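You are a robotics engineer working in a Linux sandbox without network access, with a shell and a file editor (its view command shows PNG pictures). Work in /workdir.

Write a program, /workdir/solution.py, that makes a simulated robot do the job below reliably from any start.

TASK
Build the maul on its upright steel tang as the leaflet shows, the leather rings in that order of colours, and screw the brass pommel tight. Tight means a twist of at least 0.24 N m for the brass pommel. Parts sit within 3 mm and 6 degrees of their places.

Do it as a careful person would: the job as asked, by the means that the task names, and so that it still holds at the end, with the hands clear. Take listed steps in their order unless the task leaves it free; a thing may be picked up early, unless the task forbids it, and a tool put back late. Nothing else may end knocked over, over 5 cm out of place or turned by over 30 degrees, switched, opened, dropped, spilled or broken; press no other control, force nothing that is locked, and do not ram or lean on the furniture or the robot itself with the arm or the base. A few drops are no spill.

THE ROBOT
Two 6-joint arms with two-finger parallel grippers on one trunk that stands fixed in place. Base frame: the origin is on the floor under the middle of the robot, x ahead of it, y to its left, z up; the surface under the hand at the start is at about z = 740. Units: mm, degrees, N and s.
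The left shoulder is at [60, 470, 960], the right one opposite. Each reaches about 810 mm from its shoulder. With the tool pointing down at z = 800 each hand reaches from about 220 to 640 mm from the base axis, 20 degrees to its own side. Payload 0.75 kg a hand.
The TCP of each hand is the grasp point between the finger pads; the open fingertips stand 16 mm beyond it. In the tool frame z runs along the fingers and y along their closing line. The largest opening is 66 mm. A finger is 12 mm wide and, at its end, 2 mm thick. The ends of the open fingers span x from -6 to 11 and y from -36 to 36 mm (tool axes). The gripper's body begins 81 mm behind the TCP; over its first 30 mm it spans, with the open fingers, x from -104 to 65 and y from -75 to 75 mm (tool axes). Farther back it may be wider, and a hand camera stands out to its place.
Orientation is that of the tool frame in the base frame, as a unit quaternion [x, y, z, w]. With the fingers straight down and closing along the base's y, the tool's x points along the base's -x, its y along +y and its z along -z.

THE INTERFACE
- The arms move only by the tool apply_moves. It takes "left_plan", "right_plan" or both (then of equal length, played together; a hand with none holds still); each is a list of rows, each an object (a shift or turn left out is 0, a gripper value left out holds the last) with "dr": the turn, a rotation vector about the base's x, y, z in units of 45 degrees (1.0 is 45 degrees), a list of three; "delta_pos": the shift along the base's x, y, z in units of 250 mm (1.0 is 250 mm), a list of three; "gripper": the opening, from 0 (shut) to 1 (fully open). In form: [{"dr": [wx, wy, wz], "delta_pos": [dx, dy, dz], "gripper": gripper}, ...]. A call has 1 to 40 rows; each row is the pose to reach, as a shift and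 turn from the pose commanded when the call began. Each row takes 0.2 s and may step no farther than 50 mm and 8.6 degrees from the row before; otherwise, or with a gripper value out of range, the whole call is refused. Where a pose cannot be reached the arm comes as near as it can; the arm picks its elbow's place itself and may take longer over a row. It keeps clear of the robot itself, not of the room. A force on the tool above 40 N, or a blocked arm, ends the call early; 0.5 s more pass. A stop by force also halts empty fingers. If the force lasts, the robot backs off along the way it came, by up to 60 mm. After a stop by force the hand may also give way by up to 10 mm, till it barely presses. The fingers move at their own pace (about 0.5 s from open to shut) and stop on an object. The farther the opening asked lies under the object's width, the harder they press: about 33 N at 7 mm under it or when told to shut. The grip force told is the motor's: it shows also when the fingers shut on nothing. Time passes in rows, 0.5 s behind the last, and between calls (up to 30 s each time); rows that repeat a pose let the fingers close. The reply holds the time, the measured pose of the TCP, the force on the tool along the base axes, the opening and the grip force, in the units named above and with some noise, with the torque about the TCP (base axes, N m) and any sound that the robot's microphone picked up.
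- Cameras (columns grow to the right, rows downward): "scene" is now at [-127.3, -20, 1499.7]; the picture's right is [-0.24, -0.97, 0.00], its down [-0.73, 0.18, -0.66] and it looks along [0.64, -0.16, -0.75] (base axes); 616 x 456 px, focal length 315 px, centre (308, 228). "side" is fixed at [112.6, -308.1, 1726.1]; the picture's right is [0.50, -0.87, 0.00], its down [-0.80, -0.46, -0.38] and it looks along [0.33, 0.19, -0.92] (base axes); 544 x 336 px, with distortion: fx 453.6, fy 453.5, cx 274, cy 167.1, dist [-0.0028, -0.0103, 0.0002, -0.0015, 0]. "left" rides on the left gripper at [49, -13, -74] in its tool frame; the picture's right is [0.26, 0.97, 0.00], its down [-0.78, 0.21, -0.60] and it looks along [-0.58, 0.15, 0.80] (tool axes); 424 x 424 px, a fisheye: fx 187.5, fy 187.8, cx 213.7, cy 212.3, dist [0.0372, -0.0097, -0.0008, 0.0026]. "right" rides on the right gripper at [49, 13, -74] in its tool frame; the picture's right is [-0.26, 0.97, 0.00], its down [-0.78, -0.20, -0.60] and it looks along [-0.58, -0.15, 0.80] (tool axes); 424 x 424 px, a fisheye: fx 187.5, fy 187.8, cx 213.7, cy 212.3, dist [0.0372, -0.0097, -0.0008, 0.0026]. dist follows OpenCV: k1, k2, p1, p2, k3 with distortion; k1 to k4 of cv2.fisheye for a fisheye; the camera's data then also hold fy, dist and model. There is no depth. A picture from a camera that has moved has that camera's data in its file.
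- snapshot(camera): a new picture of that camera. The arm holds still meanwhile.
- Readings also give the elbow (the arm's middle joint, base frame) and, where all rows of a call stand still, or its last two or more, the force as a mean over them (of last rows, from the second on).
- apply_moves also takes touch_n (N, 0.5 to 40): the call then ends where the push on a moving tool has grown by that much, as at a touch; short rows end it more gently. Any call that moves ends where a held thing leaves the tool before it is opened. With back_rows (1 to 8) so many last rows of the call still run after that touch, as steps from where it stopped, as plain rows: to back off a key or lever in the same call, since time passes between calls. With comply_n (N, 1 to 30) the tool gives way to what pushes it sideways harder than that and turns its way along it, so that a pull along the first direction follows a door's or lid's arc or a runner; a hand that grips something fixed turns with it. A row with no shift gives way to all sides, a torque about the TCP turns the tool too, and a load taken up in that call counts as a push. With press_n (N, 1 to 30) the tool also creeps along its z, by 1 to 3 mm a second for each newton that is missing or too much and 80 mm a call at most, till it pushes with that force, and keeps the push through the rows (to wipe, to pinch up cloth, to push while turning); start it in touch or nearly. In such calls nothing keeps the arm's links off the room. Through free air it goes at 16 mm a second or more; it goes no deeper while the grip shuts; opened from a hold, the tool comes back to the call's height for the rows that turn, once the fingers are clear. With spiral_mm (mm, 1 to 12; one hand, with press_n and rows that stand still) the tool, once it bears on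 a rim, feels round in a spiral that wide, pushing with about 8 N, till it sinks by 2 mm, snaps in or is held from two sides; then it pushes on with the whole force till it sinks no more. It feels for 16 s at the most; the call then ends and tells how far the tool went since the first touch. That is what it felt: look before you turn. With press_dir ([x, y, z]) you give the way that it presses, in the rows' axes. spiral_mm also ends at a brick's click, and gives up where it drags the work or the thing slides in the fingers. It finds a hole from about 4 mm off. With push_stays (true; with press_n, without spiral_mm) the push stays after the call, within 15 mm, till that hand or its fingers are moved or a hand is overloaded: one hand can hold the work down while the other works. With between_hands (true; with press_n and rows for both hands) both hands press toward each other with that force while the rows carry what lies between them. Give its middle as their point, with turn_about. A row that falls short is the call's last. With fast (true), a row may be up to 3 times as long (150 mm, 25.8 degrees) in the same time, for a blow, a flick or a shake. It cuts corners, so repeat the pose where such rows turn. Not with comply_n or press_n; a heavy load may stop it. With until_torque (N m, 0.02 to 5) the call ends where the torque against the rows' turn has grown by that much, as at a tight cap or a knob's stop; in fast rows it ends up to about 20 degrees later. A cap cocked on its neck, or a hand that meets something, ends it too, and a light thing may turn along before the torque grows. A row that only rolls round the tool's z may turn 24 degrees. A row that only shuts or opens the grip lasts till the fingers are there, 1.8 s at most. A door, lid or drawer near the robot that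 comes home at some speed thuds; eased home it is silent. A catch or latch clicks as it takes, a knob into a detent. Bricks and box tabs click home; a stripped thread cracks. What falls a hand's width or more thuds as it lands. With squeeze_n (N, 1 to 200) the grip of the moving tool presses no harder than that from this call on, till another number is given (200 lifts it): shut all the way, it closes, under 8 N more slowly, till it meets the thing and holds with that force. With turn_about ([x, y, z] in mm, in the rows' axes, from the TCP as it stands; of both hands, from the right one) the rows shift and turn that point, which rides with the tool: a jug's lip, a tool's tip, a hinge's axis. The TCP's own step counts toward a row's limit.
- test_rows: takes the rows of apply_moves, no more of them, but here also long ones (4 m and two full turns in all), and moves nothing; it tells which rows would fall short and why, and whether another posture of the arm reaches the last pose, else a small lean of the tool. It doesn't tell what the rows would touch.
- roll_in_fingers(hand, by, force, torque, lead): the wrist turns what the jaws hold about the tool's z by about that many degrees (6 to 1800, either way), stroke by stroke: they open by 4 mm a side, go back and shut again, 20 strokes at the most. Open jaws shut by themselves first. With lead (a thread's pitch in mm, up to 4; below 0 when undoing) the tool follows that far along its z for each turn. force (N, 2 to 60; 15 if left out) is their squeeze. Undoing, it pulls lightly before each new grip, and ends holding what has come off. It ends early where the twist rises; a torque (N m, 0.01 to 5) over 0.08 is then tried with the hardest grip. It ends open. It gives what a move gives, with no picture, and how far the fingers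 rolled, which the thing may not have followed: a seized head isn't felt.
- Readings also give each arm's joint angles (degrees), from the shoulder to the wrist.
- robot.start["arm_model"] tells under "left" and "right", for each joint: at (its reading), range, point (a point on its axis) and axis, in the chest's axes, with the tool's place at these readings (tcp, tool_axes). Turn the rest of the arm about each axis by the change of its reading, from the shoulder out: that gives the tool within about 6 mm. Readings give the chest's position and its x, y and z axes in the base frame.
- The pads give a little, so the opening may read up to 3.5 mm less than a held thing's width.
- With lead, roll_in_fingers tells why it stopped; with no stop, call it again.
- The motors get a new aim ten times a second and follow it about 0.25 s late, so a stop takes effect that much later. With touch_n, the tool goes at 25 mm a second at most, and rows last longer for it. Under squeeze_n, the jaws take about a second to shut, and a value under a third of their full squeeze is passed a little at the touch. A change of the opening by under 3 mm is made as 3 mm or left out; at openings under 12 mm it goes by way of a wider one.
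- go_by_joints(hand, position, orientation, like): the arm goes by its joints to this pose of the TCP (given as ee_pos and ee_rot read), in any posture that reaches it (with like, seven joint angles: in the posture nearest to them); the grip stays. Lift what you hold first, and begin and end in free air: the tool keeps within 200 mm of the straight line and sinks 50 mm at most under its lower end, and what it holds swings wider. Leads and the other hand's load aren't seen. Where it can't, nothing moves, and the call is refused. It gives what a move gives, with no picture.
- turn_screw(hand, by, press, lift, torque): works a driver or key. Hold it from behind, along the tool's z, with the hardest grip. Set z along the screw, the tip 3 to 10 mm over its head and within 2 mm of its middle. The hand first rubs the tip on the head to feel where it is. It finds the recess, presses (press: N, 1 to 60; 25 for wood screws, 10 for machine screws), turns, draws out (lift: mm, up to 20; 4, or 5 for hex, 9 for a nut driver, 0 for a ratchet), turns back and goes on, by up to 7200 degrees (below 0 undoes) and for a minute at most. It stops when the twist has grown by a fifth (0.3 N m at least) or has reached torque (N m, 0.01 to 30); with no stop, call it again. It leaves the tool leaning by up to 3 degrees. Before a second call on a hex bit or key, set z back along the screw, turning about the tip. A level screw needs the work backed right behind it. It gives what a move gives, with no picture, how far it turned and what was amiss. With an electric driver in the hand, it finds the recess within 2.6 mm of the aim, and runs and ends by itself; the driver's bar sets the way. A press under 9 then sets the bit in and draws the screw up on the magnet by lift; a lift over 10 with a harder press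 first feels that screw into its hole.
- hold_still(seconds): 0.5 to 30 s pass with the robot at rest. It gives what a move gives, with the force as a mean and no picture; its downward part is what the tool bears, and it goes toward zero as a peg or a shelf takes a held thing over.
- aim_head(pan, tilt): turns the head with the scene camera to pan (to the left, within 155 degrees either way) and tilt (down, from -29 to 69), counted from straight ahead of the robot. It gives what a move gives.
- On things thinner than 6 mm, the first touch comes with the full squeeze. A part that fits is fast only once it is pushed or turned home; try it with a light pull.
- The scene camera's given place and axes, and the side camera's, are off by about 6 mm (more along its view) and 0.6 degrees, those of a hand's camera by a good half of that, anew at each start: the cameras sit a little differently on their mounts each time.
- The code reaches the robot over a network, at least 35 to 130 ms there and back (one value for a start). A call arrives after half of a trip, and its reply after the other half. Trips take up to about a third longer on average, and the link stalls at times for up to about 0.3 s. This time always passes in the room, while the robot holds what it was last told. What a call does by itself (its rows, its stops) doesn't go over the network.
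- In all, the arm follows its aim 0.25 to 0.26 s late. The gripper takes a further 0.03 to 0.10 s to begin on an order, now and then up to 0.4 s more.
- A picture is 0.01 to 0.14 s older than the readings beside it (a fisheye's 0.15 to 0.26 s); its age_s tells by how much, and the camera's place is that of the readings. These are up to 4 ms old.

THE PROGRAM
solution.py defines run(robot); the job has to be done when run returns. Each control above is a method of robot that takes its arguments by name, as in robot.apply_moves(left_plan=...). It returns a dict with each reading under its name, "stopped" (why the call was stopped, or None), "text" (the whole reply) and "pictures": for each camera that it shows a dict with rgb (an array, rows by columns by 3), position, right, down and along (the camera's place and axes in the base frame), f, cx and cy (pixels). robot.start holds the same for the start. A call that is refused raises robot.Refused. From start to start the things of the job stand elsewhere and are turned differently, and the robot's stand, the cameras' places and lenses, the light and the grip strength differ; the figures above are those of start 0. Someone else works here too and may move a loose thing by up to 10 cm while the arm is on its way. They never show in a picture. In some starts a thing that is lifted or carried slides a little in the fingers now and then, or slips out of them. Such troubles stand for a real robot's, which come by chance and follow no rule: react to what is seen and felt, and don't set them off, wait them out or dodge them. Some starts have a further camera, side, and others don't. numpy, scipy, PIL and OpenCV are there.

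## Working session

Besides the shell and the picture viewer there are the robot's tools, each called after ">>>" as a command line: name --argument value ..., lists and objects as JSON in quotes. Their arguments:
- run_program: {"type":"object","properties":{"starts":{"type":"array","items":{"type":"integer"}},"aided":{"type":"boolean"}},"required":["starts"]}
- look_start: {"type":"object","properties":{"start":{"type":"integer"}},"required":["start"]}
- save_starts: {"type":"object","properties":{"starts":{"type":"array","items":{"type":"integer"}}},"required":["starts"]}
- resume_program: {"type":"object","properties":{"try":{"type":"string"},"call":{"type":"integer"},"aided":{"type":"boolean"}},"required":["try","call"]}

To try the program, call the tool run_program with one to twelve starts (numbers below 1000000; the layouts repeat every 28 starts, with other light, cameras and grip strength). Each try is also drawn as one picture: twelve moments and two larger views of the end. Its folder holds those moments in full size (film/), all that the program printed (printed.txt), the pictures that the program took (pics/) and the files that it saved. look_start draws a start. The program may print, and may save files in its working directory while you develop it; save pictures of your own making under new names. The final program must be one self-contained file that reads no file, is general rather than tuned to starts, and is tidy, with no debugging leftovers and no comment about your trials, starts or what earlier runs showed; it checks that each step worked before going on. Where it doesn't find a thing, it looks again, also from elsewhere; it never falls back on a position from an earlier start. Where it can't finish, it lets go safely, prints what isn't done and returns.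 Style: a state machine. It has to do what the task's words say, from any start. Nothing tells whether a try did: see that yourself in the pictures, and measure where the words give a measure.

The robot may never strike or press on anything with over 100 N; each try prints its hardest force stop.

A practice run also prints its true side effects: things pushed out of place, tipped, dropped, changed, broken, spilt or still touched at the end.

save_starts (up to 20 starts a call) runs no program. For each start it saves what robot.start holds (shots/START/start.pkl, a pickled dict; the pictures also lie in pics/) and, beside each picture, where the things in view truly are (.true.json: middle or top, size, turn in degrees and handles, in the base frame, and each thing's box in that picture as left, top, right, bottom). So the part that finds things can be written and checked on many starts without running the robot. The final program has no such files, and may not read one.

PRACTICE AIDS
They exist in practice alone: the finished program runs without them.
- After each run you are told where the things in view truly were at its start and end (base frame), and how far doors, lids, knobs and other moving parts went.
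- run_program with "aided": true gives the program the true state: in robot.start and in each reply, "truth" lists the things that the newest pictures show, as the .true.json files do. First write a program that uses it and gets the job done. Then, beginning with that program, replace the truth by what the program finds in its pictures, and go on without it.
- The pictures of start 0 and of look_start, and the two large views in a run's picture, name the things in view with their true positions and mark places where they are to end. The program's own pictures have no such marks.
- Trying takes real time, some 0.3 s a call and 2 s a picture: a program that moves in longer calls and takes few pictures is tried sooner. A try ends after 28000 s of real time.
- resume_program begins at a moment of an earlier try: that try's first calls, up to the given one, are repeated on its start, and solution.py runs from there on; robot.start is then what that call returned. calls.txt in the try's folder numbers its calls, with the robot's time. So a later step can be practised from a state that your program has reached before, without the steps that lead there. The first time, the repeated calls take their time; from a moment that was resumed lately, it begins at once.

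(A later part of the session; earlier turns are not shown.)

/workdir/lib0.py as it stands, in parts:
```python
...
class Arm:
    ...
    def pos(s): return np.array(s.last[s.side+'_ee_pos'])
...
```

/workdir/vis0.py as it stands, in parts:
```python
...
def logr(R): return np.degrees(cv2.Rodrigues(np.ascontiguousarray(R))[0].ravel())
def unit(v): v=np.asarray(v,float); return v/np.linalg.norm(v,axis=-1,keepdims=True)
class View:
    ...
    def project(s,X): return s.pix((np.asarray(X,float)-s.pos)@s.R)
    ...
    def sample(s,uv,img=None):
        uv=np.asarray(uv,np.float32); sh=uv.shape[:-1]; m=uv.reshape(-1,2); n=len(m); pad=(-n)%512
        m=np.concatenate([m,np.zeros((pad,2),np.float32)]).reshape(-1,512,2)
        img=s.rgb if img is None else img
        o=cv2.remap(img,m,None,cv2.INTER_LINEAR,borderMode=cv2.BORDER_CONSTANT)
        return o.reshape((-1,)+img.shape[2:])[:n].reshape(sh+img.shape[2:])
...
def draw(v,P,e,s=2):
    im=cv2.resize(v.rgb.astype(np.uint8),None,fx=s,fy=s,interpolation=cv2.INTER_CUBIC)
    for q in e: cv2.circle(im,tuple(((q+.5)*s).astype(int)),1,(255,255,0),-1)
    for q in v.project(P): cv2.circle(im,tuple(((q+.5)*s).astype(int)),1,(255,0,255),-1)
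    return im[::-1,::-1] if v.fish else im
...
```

```bash
cd /workdir; cat /tmp/c.py; echo ------; cat /tmp/k.py; echo -----; cat /tmp/col.py; cat mont.py; ls runs runs/* | head -60
```

```text
import sys,pickle,json,glob; sys.path.insert(0,'/workdir')
from vis0 import *
from PIL import Image
out={}
for s in (9,23,25):
    LOG=pickle.load(open(f'runs/006_start{s}/log.pkl','rb'))
    th={(t['name'],tuple(t['centre'])):t for f in glob.glob(f'shots/{s}/pics/*.true.json') for t in json.load(open(f))['things']}
    tang=np.array([c for (n,c) in th if n=='maul tang'][0])
    things=[(c,t['size'][0]/2,t['size'][2]) for (n,c),t in th.items() if ('ring' in n or 'collar' in n or 'head' in n) and t['tilt']==0]
    ims=[]; st=pickle.load(open(f'shots/{s}/start.pkl','rb'))
    Q=[(l.split()[0],np.delete(eval(l[l.rindex('['):]),2)) for l in open(f'runs/006_start{s}/printed.txt') if ' cmd ' in l]
    for tag,cam,r in LOG:
        if cam=='scene': continue
        v=View(r['pictures'][cam]); r={}
        v0=View(st['pictures'][cam]); Rs=Rot.from_quat(st[cam+'_ee_rot']).as_matrix(); mR=Rs.T@v0.R; mp=Rs.T@(v0.pos-st[cam+'_ee_pos'])
        Rt=v.R@mR.T; piv=v.pos-Rt@mp
        q=min([q for c,q in Q if c==cam],key=lambda q:np.linalg.norm(fk(cam,q)[0]-piv)+np.linalg.norm(logr(fk(cam,q)[1].T@Rt)))
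        r[cam+'_joint angles']=q; r[cam+'_ee_rot']=Rot.from_matrix(Rt).as_quat(); fe=(fk(cam,q)[0]-piv,logr(fk(cam,q)[1].T@Rt))
        p0,R0=v.pos.copy(),v.R.copy()
        coarse(v,piv,tang); P,e,n,G,res,H=fit(v,piv,tang,things)
        dR=v.R@R0.T; sh=v.pos-piv-dR@(p0-piv); Rt=Rot.from_quat(r[cam+'_ee_rot']).as_matrix()
        print(s,cam,len(P),'rms %.2f'%np.median(abs(res)),'rot',logr(dR),'tool',Rt.T@logr(dR),'sh',sh,'sd',np.sqrt(np.diag(np.linalg.inv(H)))[[0,1,3,5]],np.round(r[cam+'_joint angles']).astype(int),np.round(fe[0],1))
        out.setdefault((s,cam),[]).append(dict(q=r[cam+'_joint angles'],p=piv,Rt=Rt,p0=p0,R0=R0,pos=v.pos,R=v.R,H=H,res=res,G=G,P=P,e=e,n=n,pic={k:x for k,x in v.p.items()},tang=tang))
        ims.append(draw(v,P,e,1))
    Image.fromarray(np.vstack([np.hstack(ims[i:i+8:2]) for i in range(0,32,8)])).save(f'v/c{s}.png')
pickle.dump(out,open('/tmp/cal.pkl','wb'))
------
import sys,pickle; sys.path.insert(0,'/workdir')
from vis0 import *
from scipy.optimize import least_squares
D=pickle.load(open('/tmp/cal.pkl','rb'))
def grav(side,q):
    s=1 if side=='right' else -1
    A=ry(q[1]+q[2]); B=A@rz(s*q[3]); C=B@ry(q[4])
    hand=C@[0,0,1.]; F=-Z
    t5=np.cross(hand,F); fore=A@[0,0,1.]; up=ry(q[1])@[0.2,0,1]
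    return np.array([0,np.cross(up+0.7*fore+0.15*hand,F)[1],np.cross(fore+0.25*hand,F)[1],s*t5@fore,t5@B[:,1],0])
def model(side,d,x):
    q=np.array(d['q'],float); g=grav(side,q)
    p1,R1=fk(side,q); p2,R2=fk(side,q+x[:6]+x[18:24]*g+x[24:30]*np.tanh(g*10)+x[30:36]*q/57)
    Rb=rv(x[15:18]); S=np.array([60,470 if side=='left' else -470,900.])
    p2=S+Rb@(p2-S)+x[12:15]; R2=Rb@R2
    cp=R1.T@(d['p0']-p1); cR=R1.T@d['R0']
    return p2+R2@(cp+x[6:9]), R2@rv(x[9:12])@cR
def resid(side,ds,x):
    o=[]
    for d in ds:
        pos,R=model(side,d,x); dR=R@d['R'].T; e=np.r_[logr(dR),pos-d['p']-dR@(d['pos']-d['p'])]
        C=np.linalg.inv(d['H'])*2+np.diag([.05**2]*3+[.3**2]*3)
        o.append((e,np.linalg.solve(np.linalg.cholesky(C),e)))
    return o
for name,sig in (('offs',[5]*6+[3]*3+[.4]*3+[.01]*6+[.001]*18),('offs+base',[5]*6+[3]*3+[.4]*3+[5]*3+[.5]*3+[.001]*18),('+sag',[5]*6+[3]*3+[.4]*3+[5]*3+[.5]*3+[1]*6+[.001]*12),('+play',[5]*6+[3]*3+[.4]*3+[5]*3+[.5]*3+[1]*6+[.5]*6+[.001]*6),('+gain',[5]*6+[3]*3+[.4]*3+[5]*3+[.5]*3+[1]*6+[.5]*6+[1]*6)):
  print(name); sig=np.array(sig)
  for (s,side),ds in D.items():
    ds=[d for d in ds if np.sqrt(np.linalg.inv(d['H'])[5,5])<2]
    r=least_squares(lambda y:np.r_[np.concatenate([b for a,b in resid(side,ds,y*sig)]),y],np.zeros(36),loss='soft_l1',max_nfev=15)
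    E=np.array([a for a,b in resid(side,ds,r.x*sig)]); x=r.x*sig
    print(s,side,'cost %.0f'%r.cost,'rms',np.sqrt((E**2).mean(0)),'q',x[:6],'cam',x[6:12])
    if name!='offs': print('           base',x[12:18],'sag',x[19:23],'play',x[25:29],'gain',x[30:])
-----
import sys,pickle,json,glob; sys.path.insert(0,'/workdir')
from vis0 import *
names=['black','brown','brown','white','red','white','brown','black']
S={}
for s in range(28):
    st=pickle.load(open(f'shots/{s}/start.pkl','rb'))
    al={(t['name'],tuple(t['centre'])):t for f in glob.glob(f'shots/{s}/pics/*.true.json') for t in json.load(open(f))['things']}
    tang=np.array([c for (n,c) in al if n=='maul tang'][0])
    full=max((json.load(open(f))['things'] for f in glob.glob(f'shots/{s}/pics/*.true.json')),key=lambda L:sum('leather' in t['name'] for t in L))
    rings=[tuple(t['centre']) for t in full if 'leather' in t['name']]
    if len(rings)<8: print('skip',s); continue
    for cam in ('scene','left','right'):
        v=View(st['pictures'][cam]); piv=np.array(st[cam+'_ee_pos']) if cam!='scene' else v.pos.copy()
        if cam!='scene': coarse(v,piv,tang)
        try: P,e,n,G,r,H=fit(v,piv,tang,[])
        except Exception as ex: continue
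        if len(P)<110 or np.median(abs(r))>0.3: continue
        g=np.stack(np.meshgrid(np.arange(-180,110,10),np.arange(-360,360,10)),-1).reshape(-1,2)+tang[:2]
        c=v.sample(v.project(np.c_[g,np.full(len(g),752)])); mat=np.median(c[isgreen(c)],0)
        S.setdefault('matraw',[]).append(np.r_[np.log(mat[1]),np.log(mat[0]/mat[1]),np.log(mat[2]/mat[1])])
        def add(name,X):
            u=v.project(X)
            if v.fish and np.linalg.norm(u-v.c,axis=1).max()>190: return
            if v.fish and v.project(X.mean(0))[1]>160 and not 165<v.project(X.mean(0))[0]<255: return
            c=np.median(v.sample(u),0); l=np.log((c+3)/(mat+3))
            S.setdefault(name+(' hand' if v.fish else ' scene'),[]).append([l[1],l[0]-l[1],l[2]-l[1]])
        ph=np.arange(12)*np.pi/6; circ=np.c_[np.cos(ph),np.sin(ph),0*ph]
        for t in json.load(open(f'shots/{s}/pics/000_{cam}.true.json'))['things']:
            c=np.array(t['centre'])
            if t['tilt']: continue
            if 'leather' in t['name']: add(names[rings.index(tuple(c))],c+6*Z+10.5*circ)
            if 'spare' in t['name']: add('green' if c[1]>tang[1] else 'blue',c+6*Z+10.5*circ)
            if 'collar' in t['name']: add('collar',c+5*Z+14*circ)
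            if 'pommel' in t['name']: add('pommel',c+8*Z+9*circ)
            if 'head' in t['name']: add('head',c+35*Z+17*circ)
        add('block',np.array([tang[0],tang[1],761])+34*circ)
        for dy in (-200,0,200): add('table',np.array([tang[0]-215,tang[1]+dy,740])+5*circ)
pickle.dump(S,open('/tmp/cols.pkl','wb'))
for k in sorted(S):
    a=np.array(S[k]); print('%-14s'%k,len(a),*[np.percentile(a[:,i],[0,10,50,90,100]) for i in range(3)])
import sys
from PIL import Image, ImageDraw
def mont(files,out,cols=3,scale=1.0,rot=False,crop=None):
    ims=[]
    for f in files:
        im=Image.open(f).convert('RGB')
        if crop: im=im.crop(crop)
        if rot: im=im.rotate(180)
        im=im.resize((int(im.width*scale),int(im.height*scale)),Image.BICUBIC)
        ImageDraw.Draw(im).text((2,2),f.split('/')[-1],fill=(255,255,0))
        ims.append(im)
    w=max(i.width for i in ims); h=max(i.height for i in ims)
    rows=(len(ims)+cols-1)//cols
    W=Image.new('RGB',(w*cols,h*rows))
    for i,im in enumerate(ims): W.paste(im,((i%cols)*w,(i//cols)*h))
    W.save(out)
if __name__=='__main__':
    import argparse
    a=argparse.ArgumentParser(); a.add_argument('files',nargs='+'); a.add_argument('-o',default='v/a.png'); a.add_argument('-c',type=int,default=3); a.add_argument('-s',type=float,default=1); a.add_argument('-r',action='store_true'); a.add_argument('--crop')
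    a=a.parse_args()
    mont(a.files,a.o,a.c,a.s,a.r,tuple(map(int,a.crop.split(','))) if a.crop else None)
runs:
003_start4
004_start0
005_start2
006_start23
006_start25
006_start9

runs/003_start4:
pics

runs/004_start0:
calls.txt
film
film.png
pics
printed.txt
solution.py

runs/005_start2:
calls.txt
film
film.png
log.pkl
pics
printed.txt
solution.py

runs/006_start23:
calls.txt
film
film.png
log.pkl
pics
printed.txt
solution.py

runs/006_start25:
calls.txt
film
film.png
log.pkl
pics
printed.txt
solution.py

runs/006_start9:
calls.txt
film
film.png
log.pkl
pics
printed.txt
solution.py
```

View /workdir/start0/pics/000_scene.png

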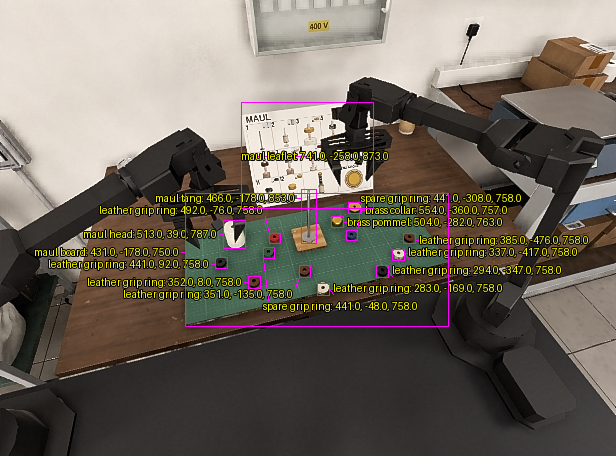

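View /workdir/runs/006_start9/film.png

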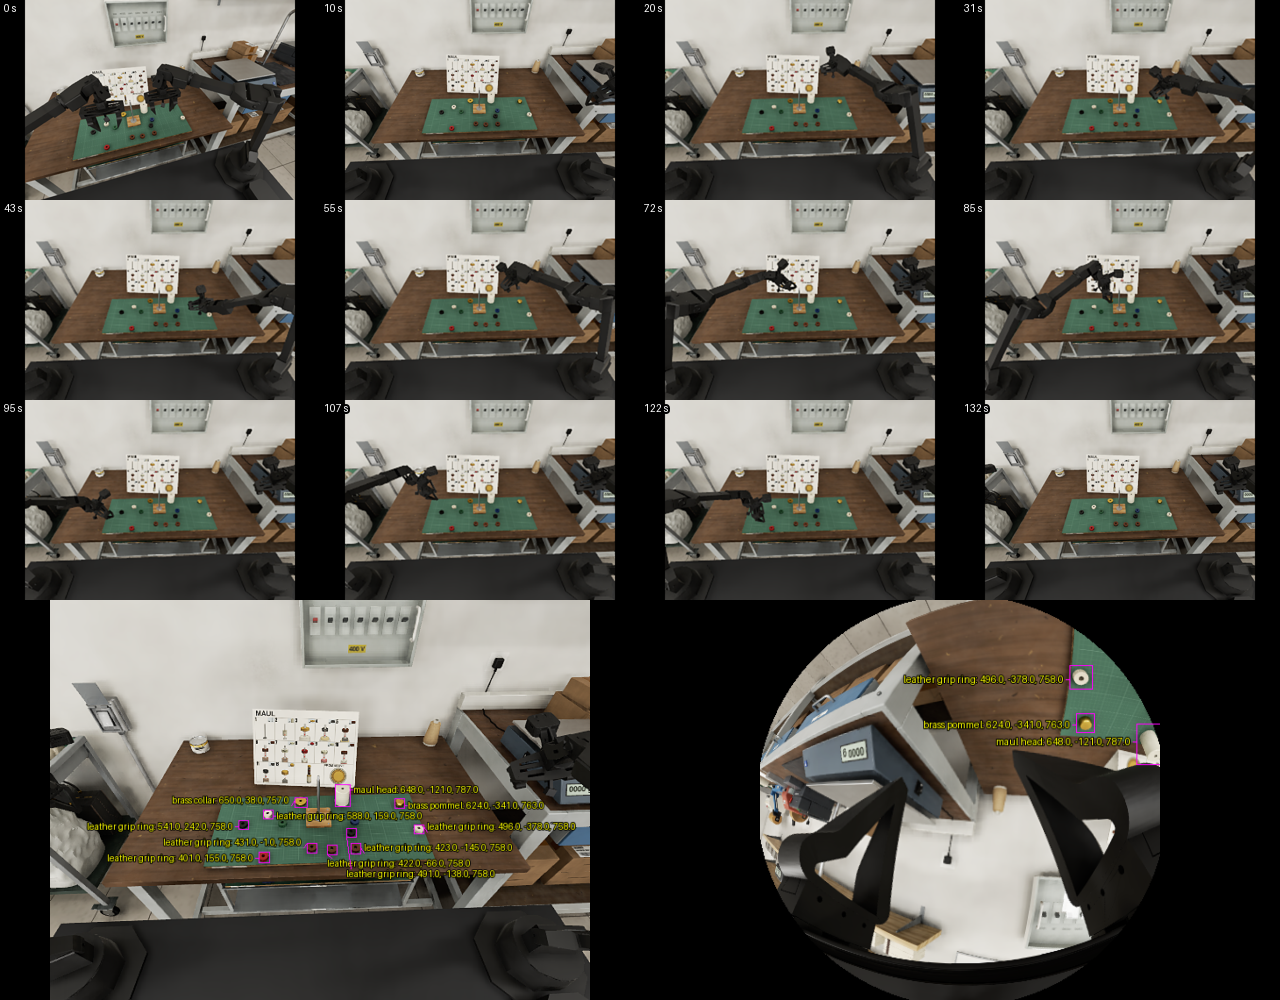

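```bash
cd /workdir; ls runs/006_start9/pics | head -40; head -c 1500 runs/006_start9/calls.txt; python3 -c "
import pickle
st=pickle.load(open('shots/0/start.pkl','rb'))
print(st['text'])
print(st['arm_model'])
"
```

```text
000_left.json
000_left.png
000_right.json
000_right.png
000_scene.json
000_scene.png
000_side.json
000_side.png
007_scene.json
007_scene.png
009_right.json
009_right.png
011_right.json
011_right.png
014_right.json
014_right.png
016_right.json
016_right.png
018_right.json
018_right.png
021_right.json
021_right.png
023_right.json
023_right.png
025_right.json
025_right.png
030_right.json
030_right.png
035_right.json
035_right.png
040_right.json
040_right.png
045_right.json
045_right.png
049_right.json
049_right.png
054_right.json
054_right.png
059_right.json
059_right.png
1 1.0 s apply_moves
2 3.9 s apply_moves
3 4.9 s apply_moves
4 8.3 s apply_moves
5 9.5 s aim_head
6 9.6 s snapshot
7 12.5 s apply_moves
8 12.6 s snapshot
9 13.8 s apply_moves
10 13.8 s snapshot
11 14.6 s apply_moves
12 14.7 s snapshot
13 16.7 s apply_moves
14 16.7 s snapshot
15 18.1 s apply_moves
16 18.2 s snapshot
17 20.3 s apply_moves
18 20.3 s snapshot
19 22.5 s apply_moves
20 22.6 s snapshot
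21 24.4 s apply_moves
22 24.4 s snapshot
23 25.4 s apply_moves
24 27.0 s apply_moves
25 28.7 s apply_moves
26 28.8 s snapshot
27 30.6 s apply_moves
28 31.9 s apply_moves
29 33.7 s apply_moves
30 33.8 s snapshot
31 35.5 s apply_moves
32 36.9 s apply_moves
33 38.6 s apply_moves
34 38.6 s snapshot
35 40.2 s apply_moves
36 41.4 s apply_moves
37 43.0 s apply_moves
38 43.0 s snapshot
39 44.6 s apply_moves
40 46.2 s apply_moves
41 47.7 s apply_moves
42 47.8 s snapshot
43 49.4 s apply_moves
44 50.9 s apply_moves
45 52.7 s apply_moves
46 52.8 s snapshot
47 54.5 s apply_moves
48 56.3 s apply_moves
49 58.1 s apply_moves
50 58.2 s snapshot
51 59.7 s apply_moves
52 61.4 s apply_moves
53 63.4 s apply_moves
54 63.4 s snapshot
55 65.4 s apply_moves
56 68.2 s apply_moves
57 72.4 s apply_moves
58 72.4 s snapshot
59 73.6 s apply_moves
60 73.7 s snapshot
61 76.0 s apply_moves
62 76.1 s snapshot
63 78.1 s apply_moves
64 78.2 s snapshot
65 80.5 s apply_moves
66 80.6 s snapshot
67 81.4 s apply_moves
68 81.4 s snapshot
69 83.0 s apply_moves
70 83.1 s snapshot
71 84.8 s apply_moves
72 84.8 s snapshot
73 85.8 stime: 0.0
left_ee_pos: [285.3, 46.4, 1037.5]
left_ee_rot: [0.002, 1.0, 0.01, -0.006]
left_force: [0.1, 0.0, 0.1]
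left_wrist_torque: [0.01, 0.0, 0.04]
left_width: 65.9
left_finger_force: 0.0
left_joint angles: [62.0, 26.4, 0.0, 57.0, 0.1, 98.0, 61.7]
left_elbow: [147.8, 305.2, 1202.2]
right_ee_pos: [399.1, -266.9, 1031.9]
right_ee_rot: [-0.002, 1.0, -0.005, -0.009]
right_force: [0.1, -0.6, 0.3]
right_wrist_torque: [0.01, 0.03, 0.0]
right_width: 65.9
right_finger_force: 0.1
right_joint angles: [30.9, 7.9, 0.0, 85.5, 0.0, 87.9, 30.7]
right_elbow: [145.9, -419.1, 1249.1]
chest position: [-0.0, 0.2, 960.2]
chest axes: [[1.0, 0.0, 0.0], [0.0, 1.0, 0.0], [0.0, 0.0, 1.0]]
head pan, tilt: [-14.1, 48.6]
{'left': {'at': [61.95, 26.37, 0.0, 56.97, 0.09, 98.0, 61.74], 'range': [[-175.0, 175.0], [-104.0, 70.0], [0.0, 0.0], [2.0, 178.0], [-175.0, 175.0], [-105.0, 126.0], [-175.0, 175.0]], 'point': [[60.0, 470.0, -48.0], [60.0, 470.0, 0.0], [60.0, 470.0, 0.0], [147.7, 305.3, 242.3], [241.1, 130.0, 265.6], [287.8, 42.3, 277.2], [286.5, 44.4, 172.4]], 'axis': [[0.0, 0.0, -1.0], [0.8826, 0.4702, 0.0], [0.0, 0.0, 0.0], [0.8826, 0.4702, 0.0], [-0.467, 0.8766, -0.116], [0.8827, 0.47, -0.0016], [0.0124, -0.0199, 0.9997]], 'slides': [False, False, False, False, False, False, False], 'tcp': [285.4, 46.3, 77.5], 'tool_axes': [[-0.9999, 0.0031, 0.0116], [0.0033, 0.9998, 0.0198], [-0.0116, 0.0199, -0.9997]]}, 'right': {'at': [30.92, 7.86, 0.0, 85.5, 0.01, 87.9, 30.66], 'range': [[-175.0, 175.0], [-104.0, 70.0], [0.0, 0.0], [2.0, 178.0], [-175.0, 175.0], [-105.0, 126.0], [-175.0, 175.0]], 'point': [[60.0, -470.0, -48.0], [60.0, -470.0, 0.0], [60.0, -470.0, 0.0], [145.8, -418.6, 289.0], [317.1, -316.0, 277.3], [402.7, -264.7, 271.5], [400.7, -265.9, 166.8]], 'axis': [[0.0, 0.0, 1.0], [-0.5139, 0.8579, 0.0], [0.0, 0.0, 0.0], [-0.5139, 0.8579, 0.0], [0.8564, 0.513, -0.0586], [-0.5139, 0.8579, 0.0001], [-0.0189, -0.0112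, -0.9998]], 'slides': [False, False, False, False, False, False, False], 'tcp': [399.0, -266.9, 71.8], 'tool_axes': [[-0.9998, -0.0037, 0.0182], [-0.0039, 0.9999, -0.0111], [-0.0181, -0.0112, -0.9998]]}}
```

```bash
cd /workdir; cat > /tmp/f.py <<'E'
import sys,pickle; sys.path.insert(0,'/workdir')
from vis0 import *
from PIL import Image
ims=[]
for s,cam in ((9,'right'),(23,'left')):
    LOG=pickle.load(open(f'runs/006_start{s}/log.pkl','rb'))
    L=[r['pictures'][c] for t,c,r in LOG if c==cam]
    print({k:v for k,v in L[0].items() if k!='rgb'})
    a=np.percentile(np.stack([p['rgb'] for p in L]),85,axis=0)
    a=255*(a/255)**0.6
    ims.append(cv2.resize(a.astype(np.uint8)[::-1,::-1],None,fx=2,fy=2,interpolation=cv2.INTER_CUBIC))
Image.fromarray(np.hstack(ims)).save('v/a.png')
st=pickle.load(open('shots/0/start.pkl','rb')); print(st['left_ee_rot'],st['left_ee_pos'])
E
python3 /tmp/f.py
```

```text
{'position': array([ 379. , -242.4, 1009.1]), 'right': array([-0.2 ,  0.96,  0.21]), 'down': array([ 0.04, -0.2 ,  0.98]), 'along': array([ 0.98,  0.2 , -0.  ]), 'f': 187.5, 'cx': 213.7, 'cy': 212.3, 'fy': 187.8, 'dist': array([ 0.04, -0.01, -0.  ,  0.  ]), 'model': 'fisheye', 'age_s': 0.204}
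{'position': array([ 390.9,  -18.5, 1019.1]), 'right': array([ 0.89,  0.4 , -0.21]), 'down': array([ 0.26, -0.08,  0.96]), 'along': array([ 0.36, -0.91, -0.18]), 'f': 187.5, 'cx': 213.7, 'cy': 212.3, 'fy': 187.8, 'dist': array([ 0.04, -0.01, -0.  ,  0.  ]), 'model': 'fisheye', 'age_s': 0.233}
[0.002, 1.0, 0.01, -0.006] [285.3, 46.4, 1037.5]
```

View /workdir/v/a.png

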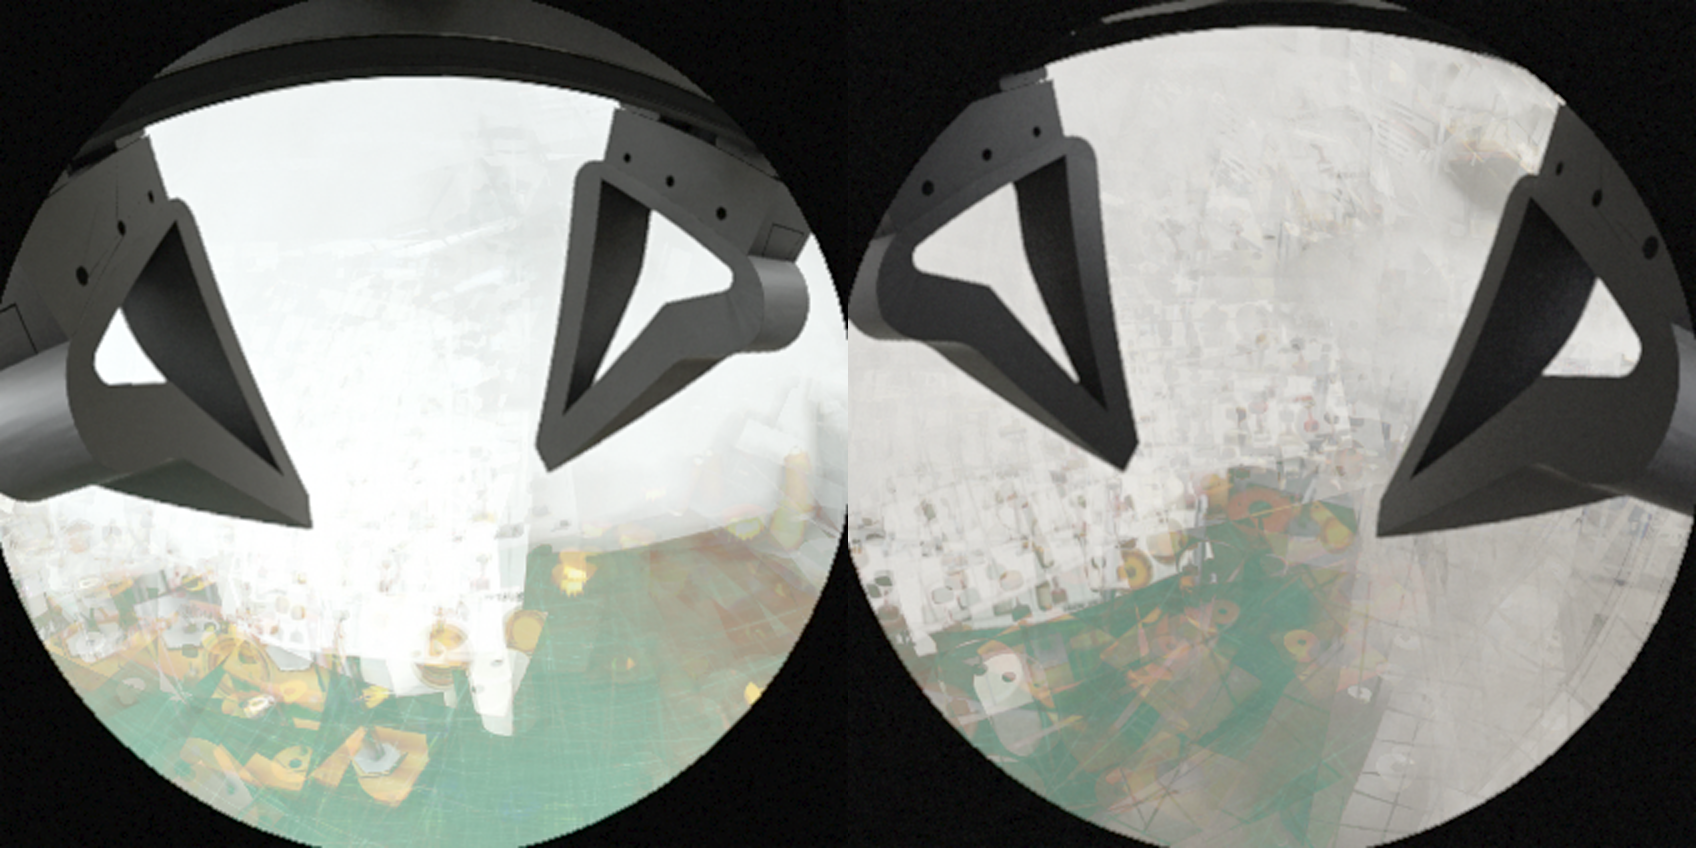

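```bash
cd /workdir; cat > /tmp/f.py <<'E'
import sys,pickle; sys.path.insert(0,'/workdir')
from vis0 import *
from PIL import Image
from scipy.optimize import least_squares
V=[]
for s in range(28):
    st=pickle.load(open(f'shots/{s}/start.pkl','rb'))
    for cam in ('left','right'):
        v=View(st['pictures'][cam]); Rs=Rot.from_quat(st[cam+'_ee_rot']).as_matrix()
        v.pos=Rs.T@(v.pos-st[cam+'_ee_pos']); v.R=Rs.T@v.R; v.pos0=v.pos.copy(); v.wd=st[cam+'_width']; v.cam=cam; V.append(v)
for cam in ('left','right'):
    L=[v for v in V if v.cam==cam]
    print(cam,np.mean([v.pos for v in L],0),np.std([v.pos for v in L],0),np.std([logr(v.R@L[0].R.T) for v in L],0),np.std([v.f[0] for v in L]),np.std([v.c for v in L],0))
    a=np.percentile(np.stack([v.rgb for v in L]),50,axis=0)
    v=L[0]; v.pos=np.mean([w.pos for w in L],0)
    im=cv2.resize((255*(a/255)**0.6).astype(np.uint8),None,fx=2,fy=2)
    for sg in (1,-1):
        for p in ([-6,33,16],[6,33,16],[11,33,16],[-6,33,-20],[6,50,-10]):
            q=v.project(np.array(p)*[1,sg,1]); cv2.circle(im,tuple(((q+.5)*2).astype(int)),2,(255,0,0),-1)
    Image.fromarray(im[::-1,::-1]).save(f'v/f_{cam}.png')
print(repr(V[0].p['right']),V[0].p['right'].tolist(),V[0].p['position'].tolist())
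E
python3 /tmp/f.py; python3 mont.py v/f_left.png v/f_right.png -c 2 -o v/a.png
cat > /tmp/t.py <<'E'
import sys,pickle; sys.path.insert(0,'/workdir')
from vis0 import *
from PIL import Image
D=pickle.load(open('/tmp/cal.pkl','rb')); out=[]
for k,ds in D.items():
    for d in ds:
        v=View(d['pic']); v.pos=d['pos']; v.R=d['R']; top=np.r_[d['tang'][:2],953]
        dist=np.linalg.norm(top-v.pos); u=v.project(top)
        if np.linalg.norm(u-v.c)<170: out.append((dist,v,top,k))
out.sort(key=lambda o:o[0]); ims=[]
for dist,v,top,k in out[:8]:
    r=unit(np.cross(top-v.pos,Z)); a,b=np.meshgrid(np.arange(-20,20,.2),np.arange(10,-60,-.2))
    im=v.sample(v.project(top+a[...,None]*r+b[...,None]*Z)).astype(np.uint8).copy()
    for z in range(0,350,50): cv2.line(im,(0,z),(10,z),(255,0,0),1)
    for x in (75,100,125): cv2.line(im,(x,0),(x,15),(255,0,0),1)
    ims.append(im); print(k,round(dist),round(v.pos[2]-953))
Image.fromarray(np.hstack(ims)).save('v/b.png')
E
python3 /tmp/t.py
```

```text
left [ 48.32 -12.79 -73.61] [0.66 0.65 0.3 ] [0.07 0.05 0.07] 0.0 [0. 0.]
right [ 48.43  12.88 -73.59] [0.34 0.32 0.17] [0.07 0.07 0.06] 0.0 [0. 0.]
array([-0.25,  0.97,  0.02]) [-0.2534, 0.9671, 0.0234] [236.6, 32.1, 1111.5]
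(9, 'left') 160 65
(25, 'left') 163 63
(9, 'right') 178 81
(9, 'left') 181 54
(25, 'left') 182 76
(9, 'left') 182 83
(25, 'right') 187 82
(9, 'left') 193 96
```

View /workdir/v/a.png

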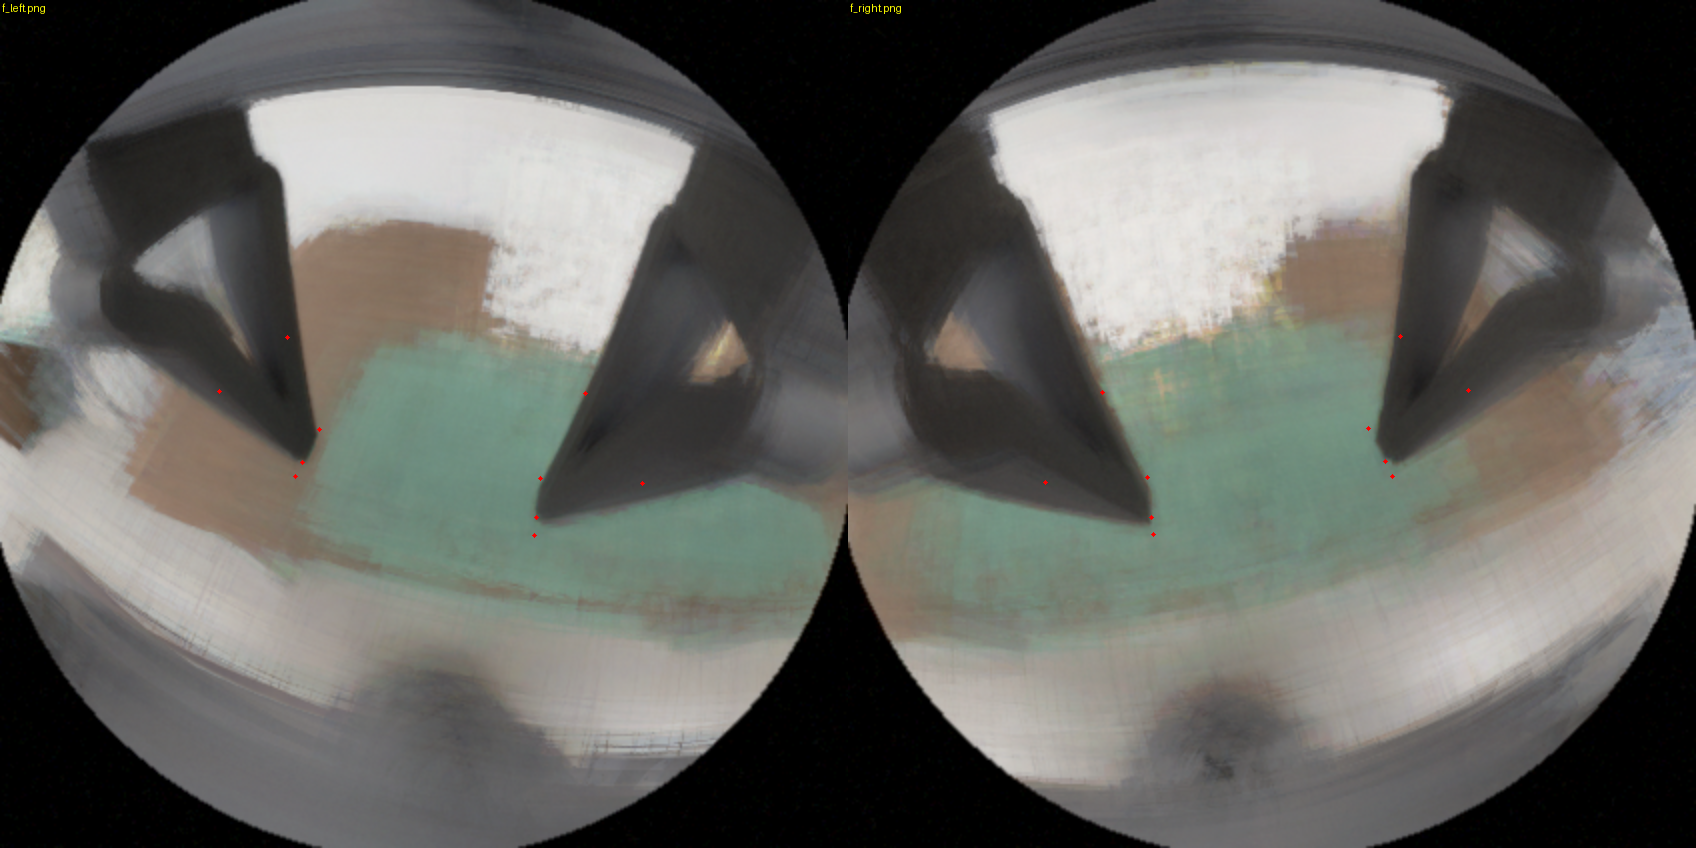

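View /workdir/v/b.png

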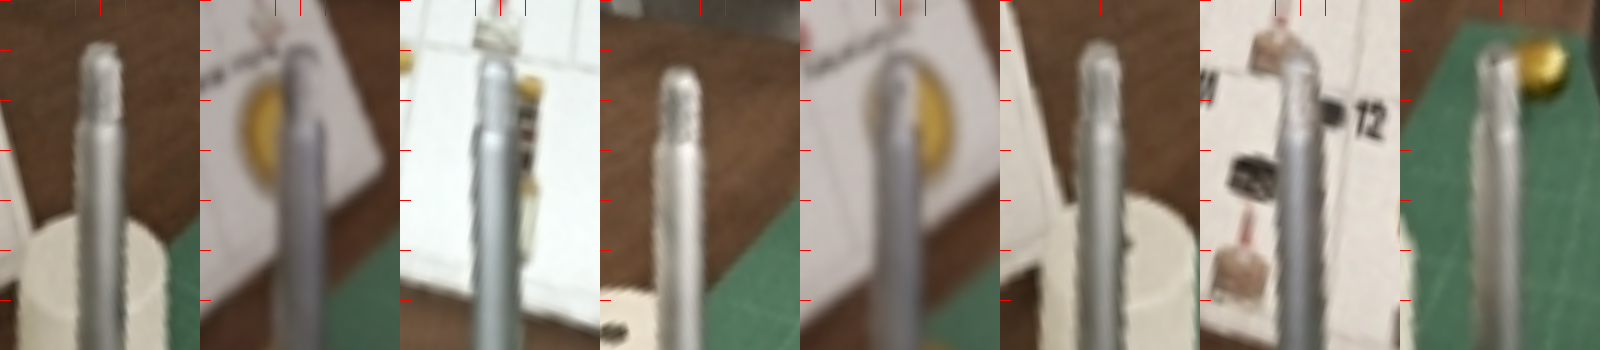

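```bash
cd /workdir; cat > /tmp/f2.py <<'E'
exec(open('/tmp/f.py').read().split("for cam in ('left','right'):\n    L=")[0])
for v in V: v.pos0=np.array([48.4,12.85*(1 if v.cam=='right' else -1),-73.6]); v.pos=v.pos0.copy(); v.lum=np.log(v.rgb.max(2)+8)
M=np.array([[-6,0,-15],[-4,0,16],[6,0.5,16],[12,14,-6.]])
def pts(M,wd):
    P=[];T=[];G=[]
    for sg in (1,-1):
        Q=(M+[0,wd/2,0])*[1,sg,1]
        for i,n in enumerate((10,5,10)):
            t=np.linspace(.12,.88,n) if i!=1 else np.linspace(.25,.75,n)
            P.append(Q[i]+np.outer(t,Q[i+1]-Q[i])); T.append(np.tile(unit(Q[i+1]-Q[i])*sg,(n,1))); G+= [i+3*(sg<0)]*n
    return np.concatenate(P),np.concatenate(T),np.array(G)
def edges(v,M,rng):
    P,T,G=pts(M,v.wd); u=v.project(P); t=unit(v.project(P+.5*T)-u); n=np.stack([t[:,1],-t[:,0]],1)
    cen=v.project((np.array([2,8+v.wd/2,0.])*np.c_[np.ones(len(G)),np.where(G<3,1,-1),np.ones(len(G))]))
    n*=np.sign(np.sum((u-cen)*n,1))[:,None]
    ks=np.arange(-rng-2,rng+2.01,.5); pr=v.sample(u[:,None]+ks[None,:,None]*n[:,None])
    lum=np.log(pr.max(-1)+8); d=lum[:,8:]-lum[:,:-8]; j=d.argmax(1); i=np.arange(len(u))
    w=pr.max(-1)[i[:,None],j[:,None]+np.arange(9)]; f=np.clip((w-w[:,:1])/np.maximum(w[:,-1:]-w[:,:1],1),0,1)
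    off=ks[j]+.5*((1-f).sum(1)-.5)
    return u+off[:,None]*n,n,d[i,j]>.35
for rng in (14,9,5,3,2,2):
    for v in V:
        v.e,v.n,v.ok=edges(v,M,rng)
        P=pts(M,v.wd)[0]
        r=least_squares(lambda x:np.r_[np.sum((v.pix((P-v.pos0-x)@v.R)-v.e)*v.n,1)[v.ok]/(rng/6),x/3],v.pos-v.pos0,loss='cauchy'); v.pos=v.pos0+r.x
    if rng<9:
        def res(x):
            m=M0+x[:12].reshape(4,3); o=[x[:12]/3]
            for k,v in enumerate(V):
                y=x[12+3*k:15+3*k]; o+=[np.sum((v.pix((pts(m,v.wd)[0]-v.pos0-y)@v.R)-v.e)*v.n,1)[v.ok]/.5]
                o+=[y/6]
            y=x[12:].reshape(2,-1,3,order='F') if 0 else x[12:].reshape(-1,3)
            o+=[y.mean(0)*3]
            return np.concatenate(o)
        M0=M.copy(); r=least_squares(res,np.r_[np.zeros(12),np.concatenate([v.pos-v.pos0 for v in V])],loss='soft_l1',max_nfev=6)
        M=M0+r.x[:12].reshape(4,3)
        for k,v in enumerate(V): v.pos=v.pos0+r.x[12+3*k:15+3*k]
        print(rng,M.ravel(),np.median(abs(r.fun))*.5)
for cam in ('left','right'):
    a=np.array([v.pos-v.pos0 for v in V if v.cam==cam]); print(cam,a.mean(0),a.std(0),abs(a).max(0))
ims=[]
for v in V[:12]:
    im=draw(v,pts(M,v.wd)[0],v.e[v.ok],2)[350:600,200:650]; ims.append(im)
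Image.fromarray(np.vstack([np.hstack(ims[i:i+3]) for i in range(0,12,3)])).save('v/a.png')
E
time python3 /tmp/f2.py
```

```text
5 [-11.05   1.97 -14.71  -1.94  -0.45  14.64   7.76  -0.14  15.18  11.15  13.48  -6.59] 0.1642373180886731
3 [-11.15   1.82 -14.45  -0.44  -1.22  14.56   8.58  -0.63  16.29  12.62  12.78  -7.25] 0.1599607461416674
2 [-11.08   1.92 -14.07  -0.66  -1.05  13.88   8.42  -0.43  15.62  12.71  11.99  -7.81] 0.15706543265224857
2 [-10.53   1.63 -13.85  -0.34  -1.27  13.51   8.69  -0.68  15.17  12.8   11.67  -7.57] 0.1562710685094787
left [ 0.72  0.63 -1.  ] [2.47 1.62 2.41] [6.16 3.98 6.76]
right [-0.75  0.07  1.01] [2.33 1.93 2.16] [6.55 4.45 4.66]
real	0m28.331s
user	0m31.676s
sys	0m0.256s
```

View /workdir/v/a.png

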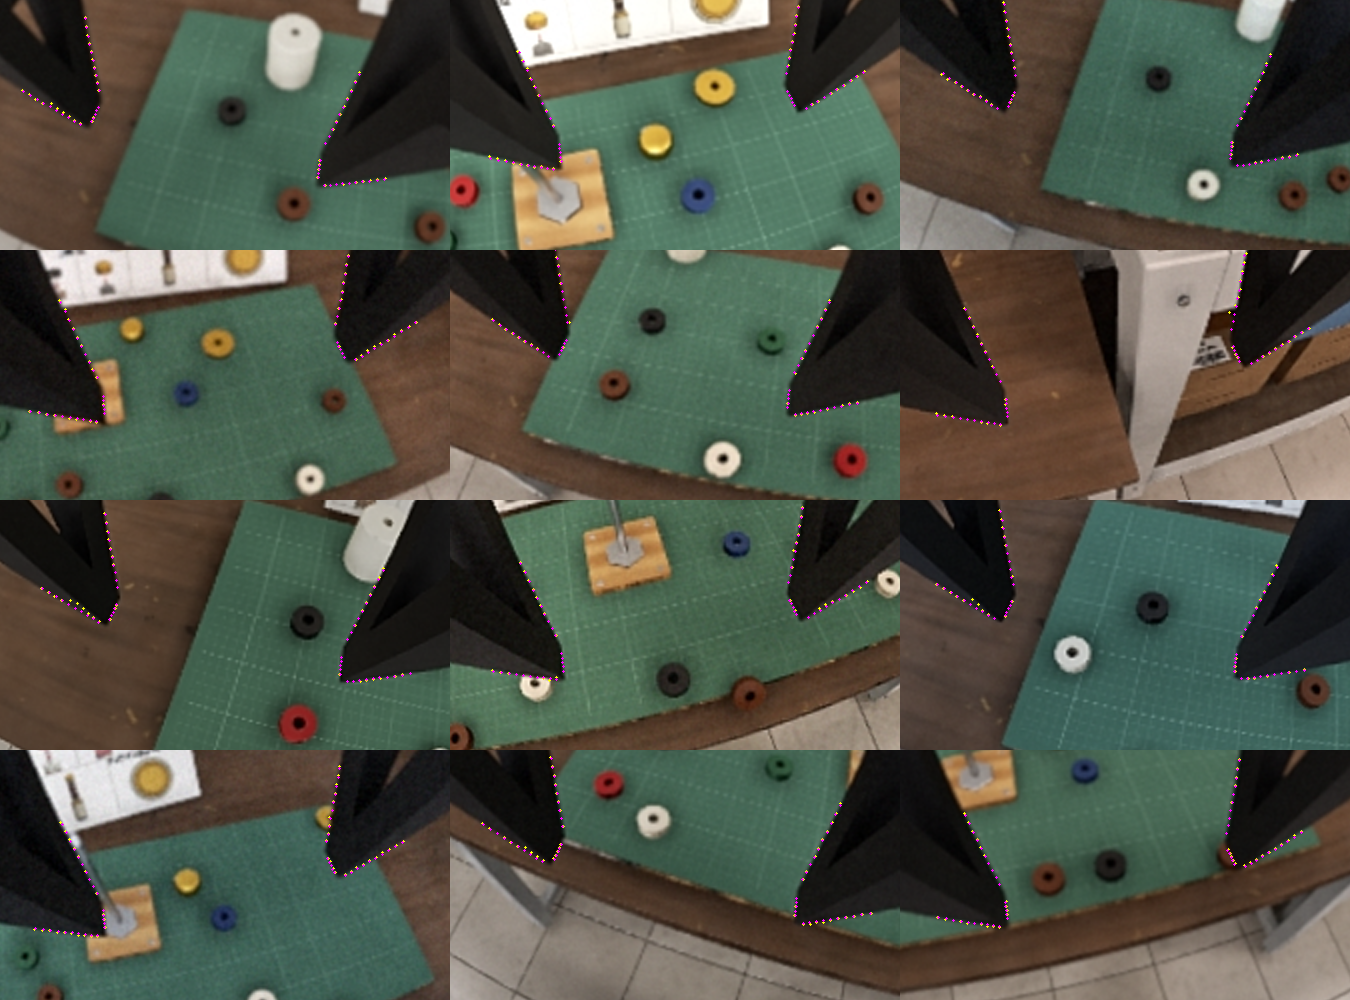

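```bash
cd /workdir; sed -i 's/o=\[x\[:12\]\/3\]/o=[x[:12]\/3,np.array([m[0,1],m[1,1],m[1,2]-16,m[2,2]-16])*300]/; s/for rng in (14,9,5,3,2,2)/for rng in (14,9,5,3,2,2,2,2)/' /tmp/f2.py; sed -i "s/loss='soft_l1',max_nfev=6/loss='soft_l1',max_nfev=12/" /tmp/f2.py; python3 /tmp/f2.py; python3 - <<'E'
import json,glob
for f in ['shots/22/pics/000_scene.true.json']:
    for t in json.load(open(f))['things']: print({k:t[k] for k in t if k!='box'})
E
```

```text
5 [ -7.31   0.01 -12.73  -2.19  -0.01  16.     8.55  -0.85  16.    13.82  14.09 -10.98] 0.27562402522642176
3 [ -7.38   0.01 -12.37  -2.35  -0.01  16.     8.69  -0.99  16.    14.18  15.06 -14.01] 0.2703621732191758
2 [ -7.33   0.01 -12.12  -2.36  -0.01  16.     8.74  -0.98  16.    14.47  14.87 -15.01] 0.2659595273251374
2 [ -7.27   0.01 -11.78  -2.36  -0.01  16.     8.74  -0.96  16.    14.46  14.78 -14.91] 0.2639201750351169
2 [ -7.2    0.01 -11.43  -2.35  -0.01  16.     8.73  -0.95  16.    14.39  14.62 -14.54] 0.2650128939121472
2 [ -7.13   0.01 -11.07  -2.35  -0.01  16.     8.72  -0.94  16.    14.3   14.53 -14.22] 0.26155869228486817
left [ 0.73  0.59 -0.58] [2.49 1.63 2.44] [6.18 3.95 6.69]
right [-0.73  0.13  1.46] [2.34 1.95 2.19] [6.57 4.55 5.08]
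{'name': 'maul head', 'centre': [567.0, -3.0, 787.0], 'size': [54.0, 54.0, 70.0], 'yaw': -71.0, 'tilt': 0, 'foot_top_z': [752.0, 822.0]}
{'name': 'brass collar', 'centre': [597.0, -475.0, 757.0], 'size': [44.0, 44.0, 10.0], 'yaw': -98.0, 'tilt': 0, 'foot_top_z': [752.0, 762.0]}
{'name': 'leather grip ring', 'centre': [491.0, 142.0, 758.0], 'size': [32.0, 32.0, 12.0], 'yaw': -90.0, 'tilt': 0, 'foot_top_z': [752.0, 764.0]}
{'name': 'leather grip ring', 'centre': [310.0, -274.0, 755.0], 'size': [32.0, 32.0, 12.0], 'yaw': 93.0, 'tilt': 90, 'foot_top_z': [734.0, 776.0]}
{'name': 'leather grip ring', 'centre': [490.0, 218.0, 758.0], 'size': [32.0, 32.0, 12.0], 'yaw': -176.0, 'tilt': 0, 'foot_top_z': [752.0, 764.0]}
{'name': 'leather grip ring', 'centre': [438.0, -207.0, 758.0], 'size': [32.0, 32.0, 12.0], 'yaw': 43.0, 'tilt': 0, 'foot_top_z': [752.0, 764.0]}
{'name': 'leather grip ring', 'centre': [446.0, 56.0, 758.0], 'size': [32.0, 32.0, 12.0], 'yaw': -145.0, 'tilt': 0, 'foot_top_z': [752.0, 764.0]}
{'name': 'leather grip ring', 'centre': [320.0, -28.0, 754.0], 'size': [32.0, 32.0, 12.0], 'yaw': 150.0, 'tilt': 42, 'foot_top_z': [736.0, 773.0]}
{'name': 'leather grip ring', 'centre': [377.0, -144.0, 758.0], 'size': [32.0, 32.0, 12.0], 'yaw': -134.0, 'tilt': 0, 'foot_top_z': [752.0, 764.0]}
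{'name': 'leather grip ring', 'centre': [536.0, -385.0, 758.0], 'size': [32.0, 32.0, 12.0], 'yaw': -21.0, 'tilt': 0, 'foot_top_z': [752.0, 764.0]}
{'name': 'brass pommel', 'centre': [599.0, -261.0, 763.0], 'size': [35.0, 35.0, 22.0], 'yaw': -161.0, 'tilt': 0, 'foot_top_z': [752.0, 774.0]}
{'name': 'spare grip ring', 'centre': [491.0, 2.0, 758.0], 'size': [32.0, 32.0, 12.0], 'yaw': -90.0, 'tilt': 0, 'foot_top_z': [752.0, 764.0]}
{'name': 'maul tang', 'centre': [516.0, -128.0, 853.0], 'size': [42.0, 48.0, 201.0], 'yaw': -90.0, 'tilt': 0, 'foot_top_z': [752.0, 953.0]}
{'name': 'maul board', 'centre': [481.0, -128.0, 750.0], 'size': [740.0, 310.0, 21.0], 'yaw': -90.0, 'tilt': 0, 'foot_top_z': [740.0, 761.0]}
{'name': 'spare grip ring', 'centre': [491.0, -258.0, 758.0], 'size': [32.0, 32.0, 12.0], 'yaw': -90.0, 'tilt': 0, 'foot_top_z': [752.0, 764.0]}
```

```bash
cd /workdir; df -h . | tail -1; du -sh runs shots; python3 - <<'E'
import pickle,json,glob,numpy as np
L=pickle.load(open('runs/006_start9/log.pkl','rb'))
for t,c,r in L[:4]: print(r['taken'],repr(r['text'][:300]))
S=set()
for s in range(28):
    st=pickle.load(open(f'shots/{s}/start.pkl','rb'))
    al={t['name']:t for f in glob.glob(f'shots/{s}/pics/*.true.json') for t in json.load(open(f))['things']}
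    l=al['maul leaflet']; d=np.array(l['centre'])-al['maul tang']['centre']
    print(s,d[:2],l['size'],l['yaw'],st['chest position'],st['arm_model']['right']['point'][1],st['head pan, tilt'], st['left_ee_pos'],st['right_ee_pos'])
E
```

```text
/dev/vda        252G  1.7G   80G   3% /
119M	runs
100M	shots
 'taken'
 'taken'
 'taken'
 'taken'
0 [275. -80.] [420.0, 193.0, 265.0] -91.0 [-0.0, 0.2, 960.2] [60.0, -470.0, 0.0] [-14.1, 48.6] [285.3, 46.4, 1037.5] [399.1, -266.9, 1031.9]Traceback (most recent call last):
  File "<stdin>", line 8, in <module>
KeyError: 'maul leaflet'
```

```bash
cd /workdir; python3 - <<'E'
import pickle,json,glob,numpy as np
for s in range(28):
    st=pickle.load(open(f'shots/{s}/start.pkl','rb'))
    al={t['name']:t for f in glob.glob(f'shots/{s}/pics/*.true.json') for t in json.load(open(f))['things']}
    if 'maul leaflet' not in al: print(s,'-'); continue
    l=al['maul leaflet']; d=np.array(l['centre'])-al['maul tang']['centre']
    print(s,d[:2],l['size'],l['yaw'],st['chest position'],st['head pan, tilt'], st['left_ee_pos'],st['right_ee_pos'])
E
cat runs/006_start9/pics/009_right.json; python3 mont.py runs/006_start9/pics/007_scene.png --crop 220,90,400,230 -s 6 -c 1
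```

```text
0 [275. -80.] [420.0, 193.0, 265.0] -91.0 [-0.0, 0.2, 960.2] [-14.1, 48.6] [285.3, 46.4, 1037.5] [399.1, -266.9, 1031.9]
1 -
2 -
3 -
4 -
5 -
6 -
7 -
8 -
9 -
10 -
11 -
12 -
13 -
14 [237.   6.] [420.0, 193.0, 265.0] -91.0 [0.0, -0.1, 959.9] [-2.8, 61.8] [348.1, 58.1, 1001.2] [335.4, -249.6, 1070.2]
15 -
16 -
17 -
18 -
19 -
20 -
21 -
22 -
23 -
24 -
25 -
26 -
27 -
{"position": [379.0, -242.4, 1009.1], "right": [-0.2002, 0.9571, 0.2096], "down": [0.044, -0.205, 0.9778], "along": [0.9788, 0.205, -0.0011], "f": 187.5, "cx": 213.7, "cy": 212.3, "fy": 187.8, "dist": [0.0372, -0.0097, -0.0008, 0.0026], "model": "fisheye", "age_s": 0.204}
```

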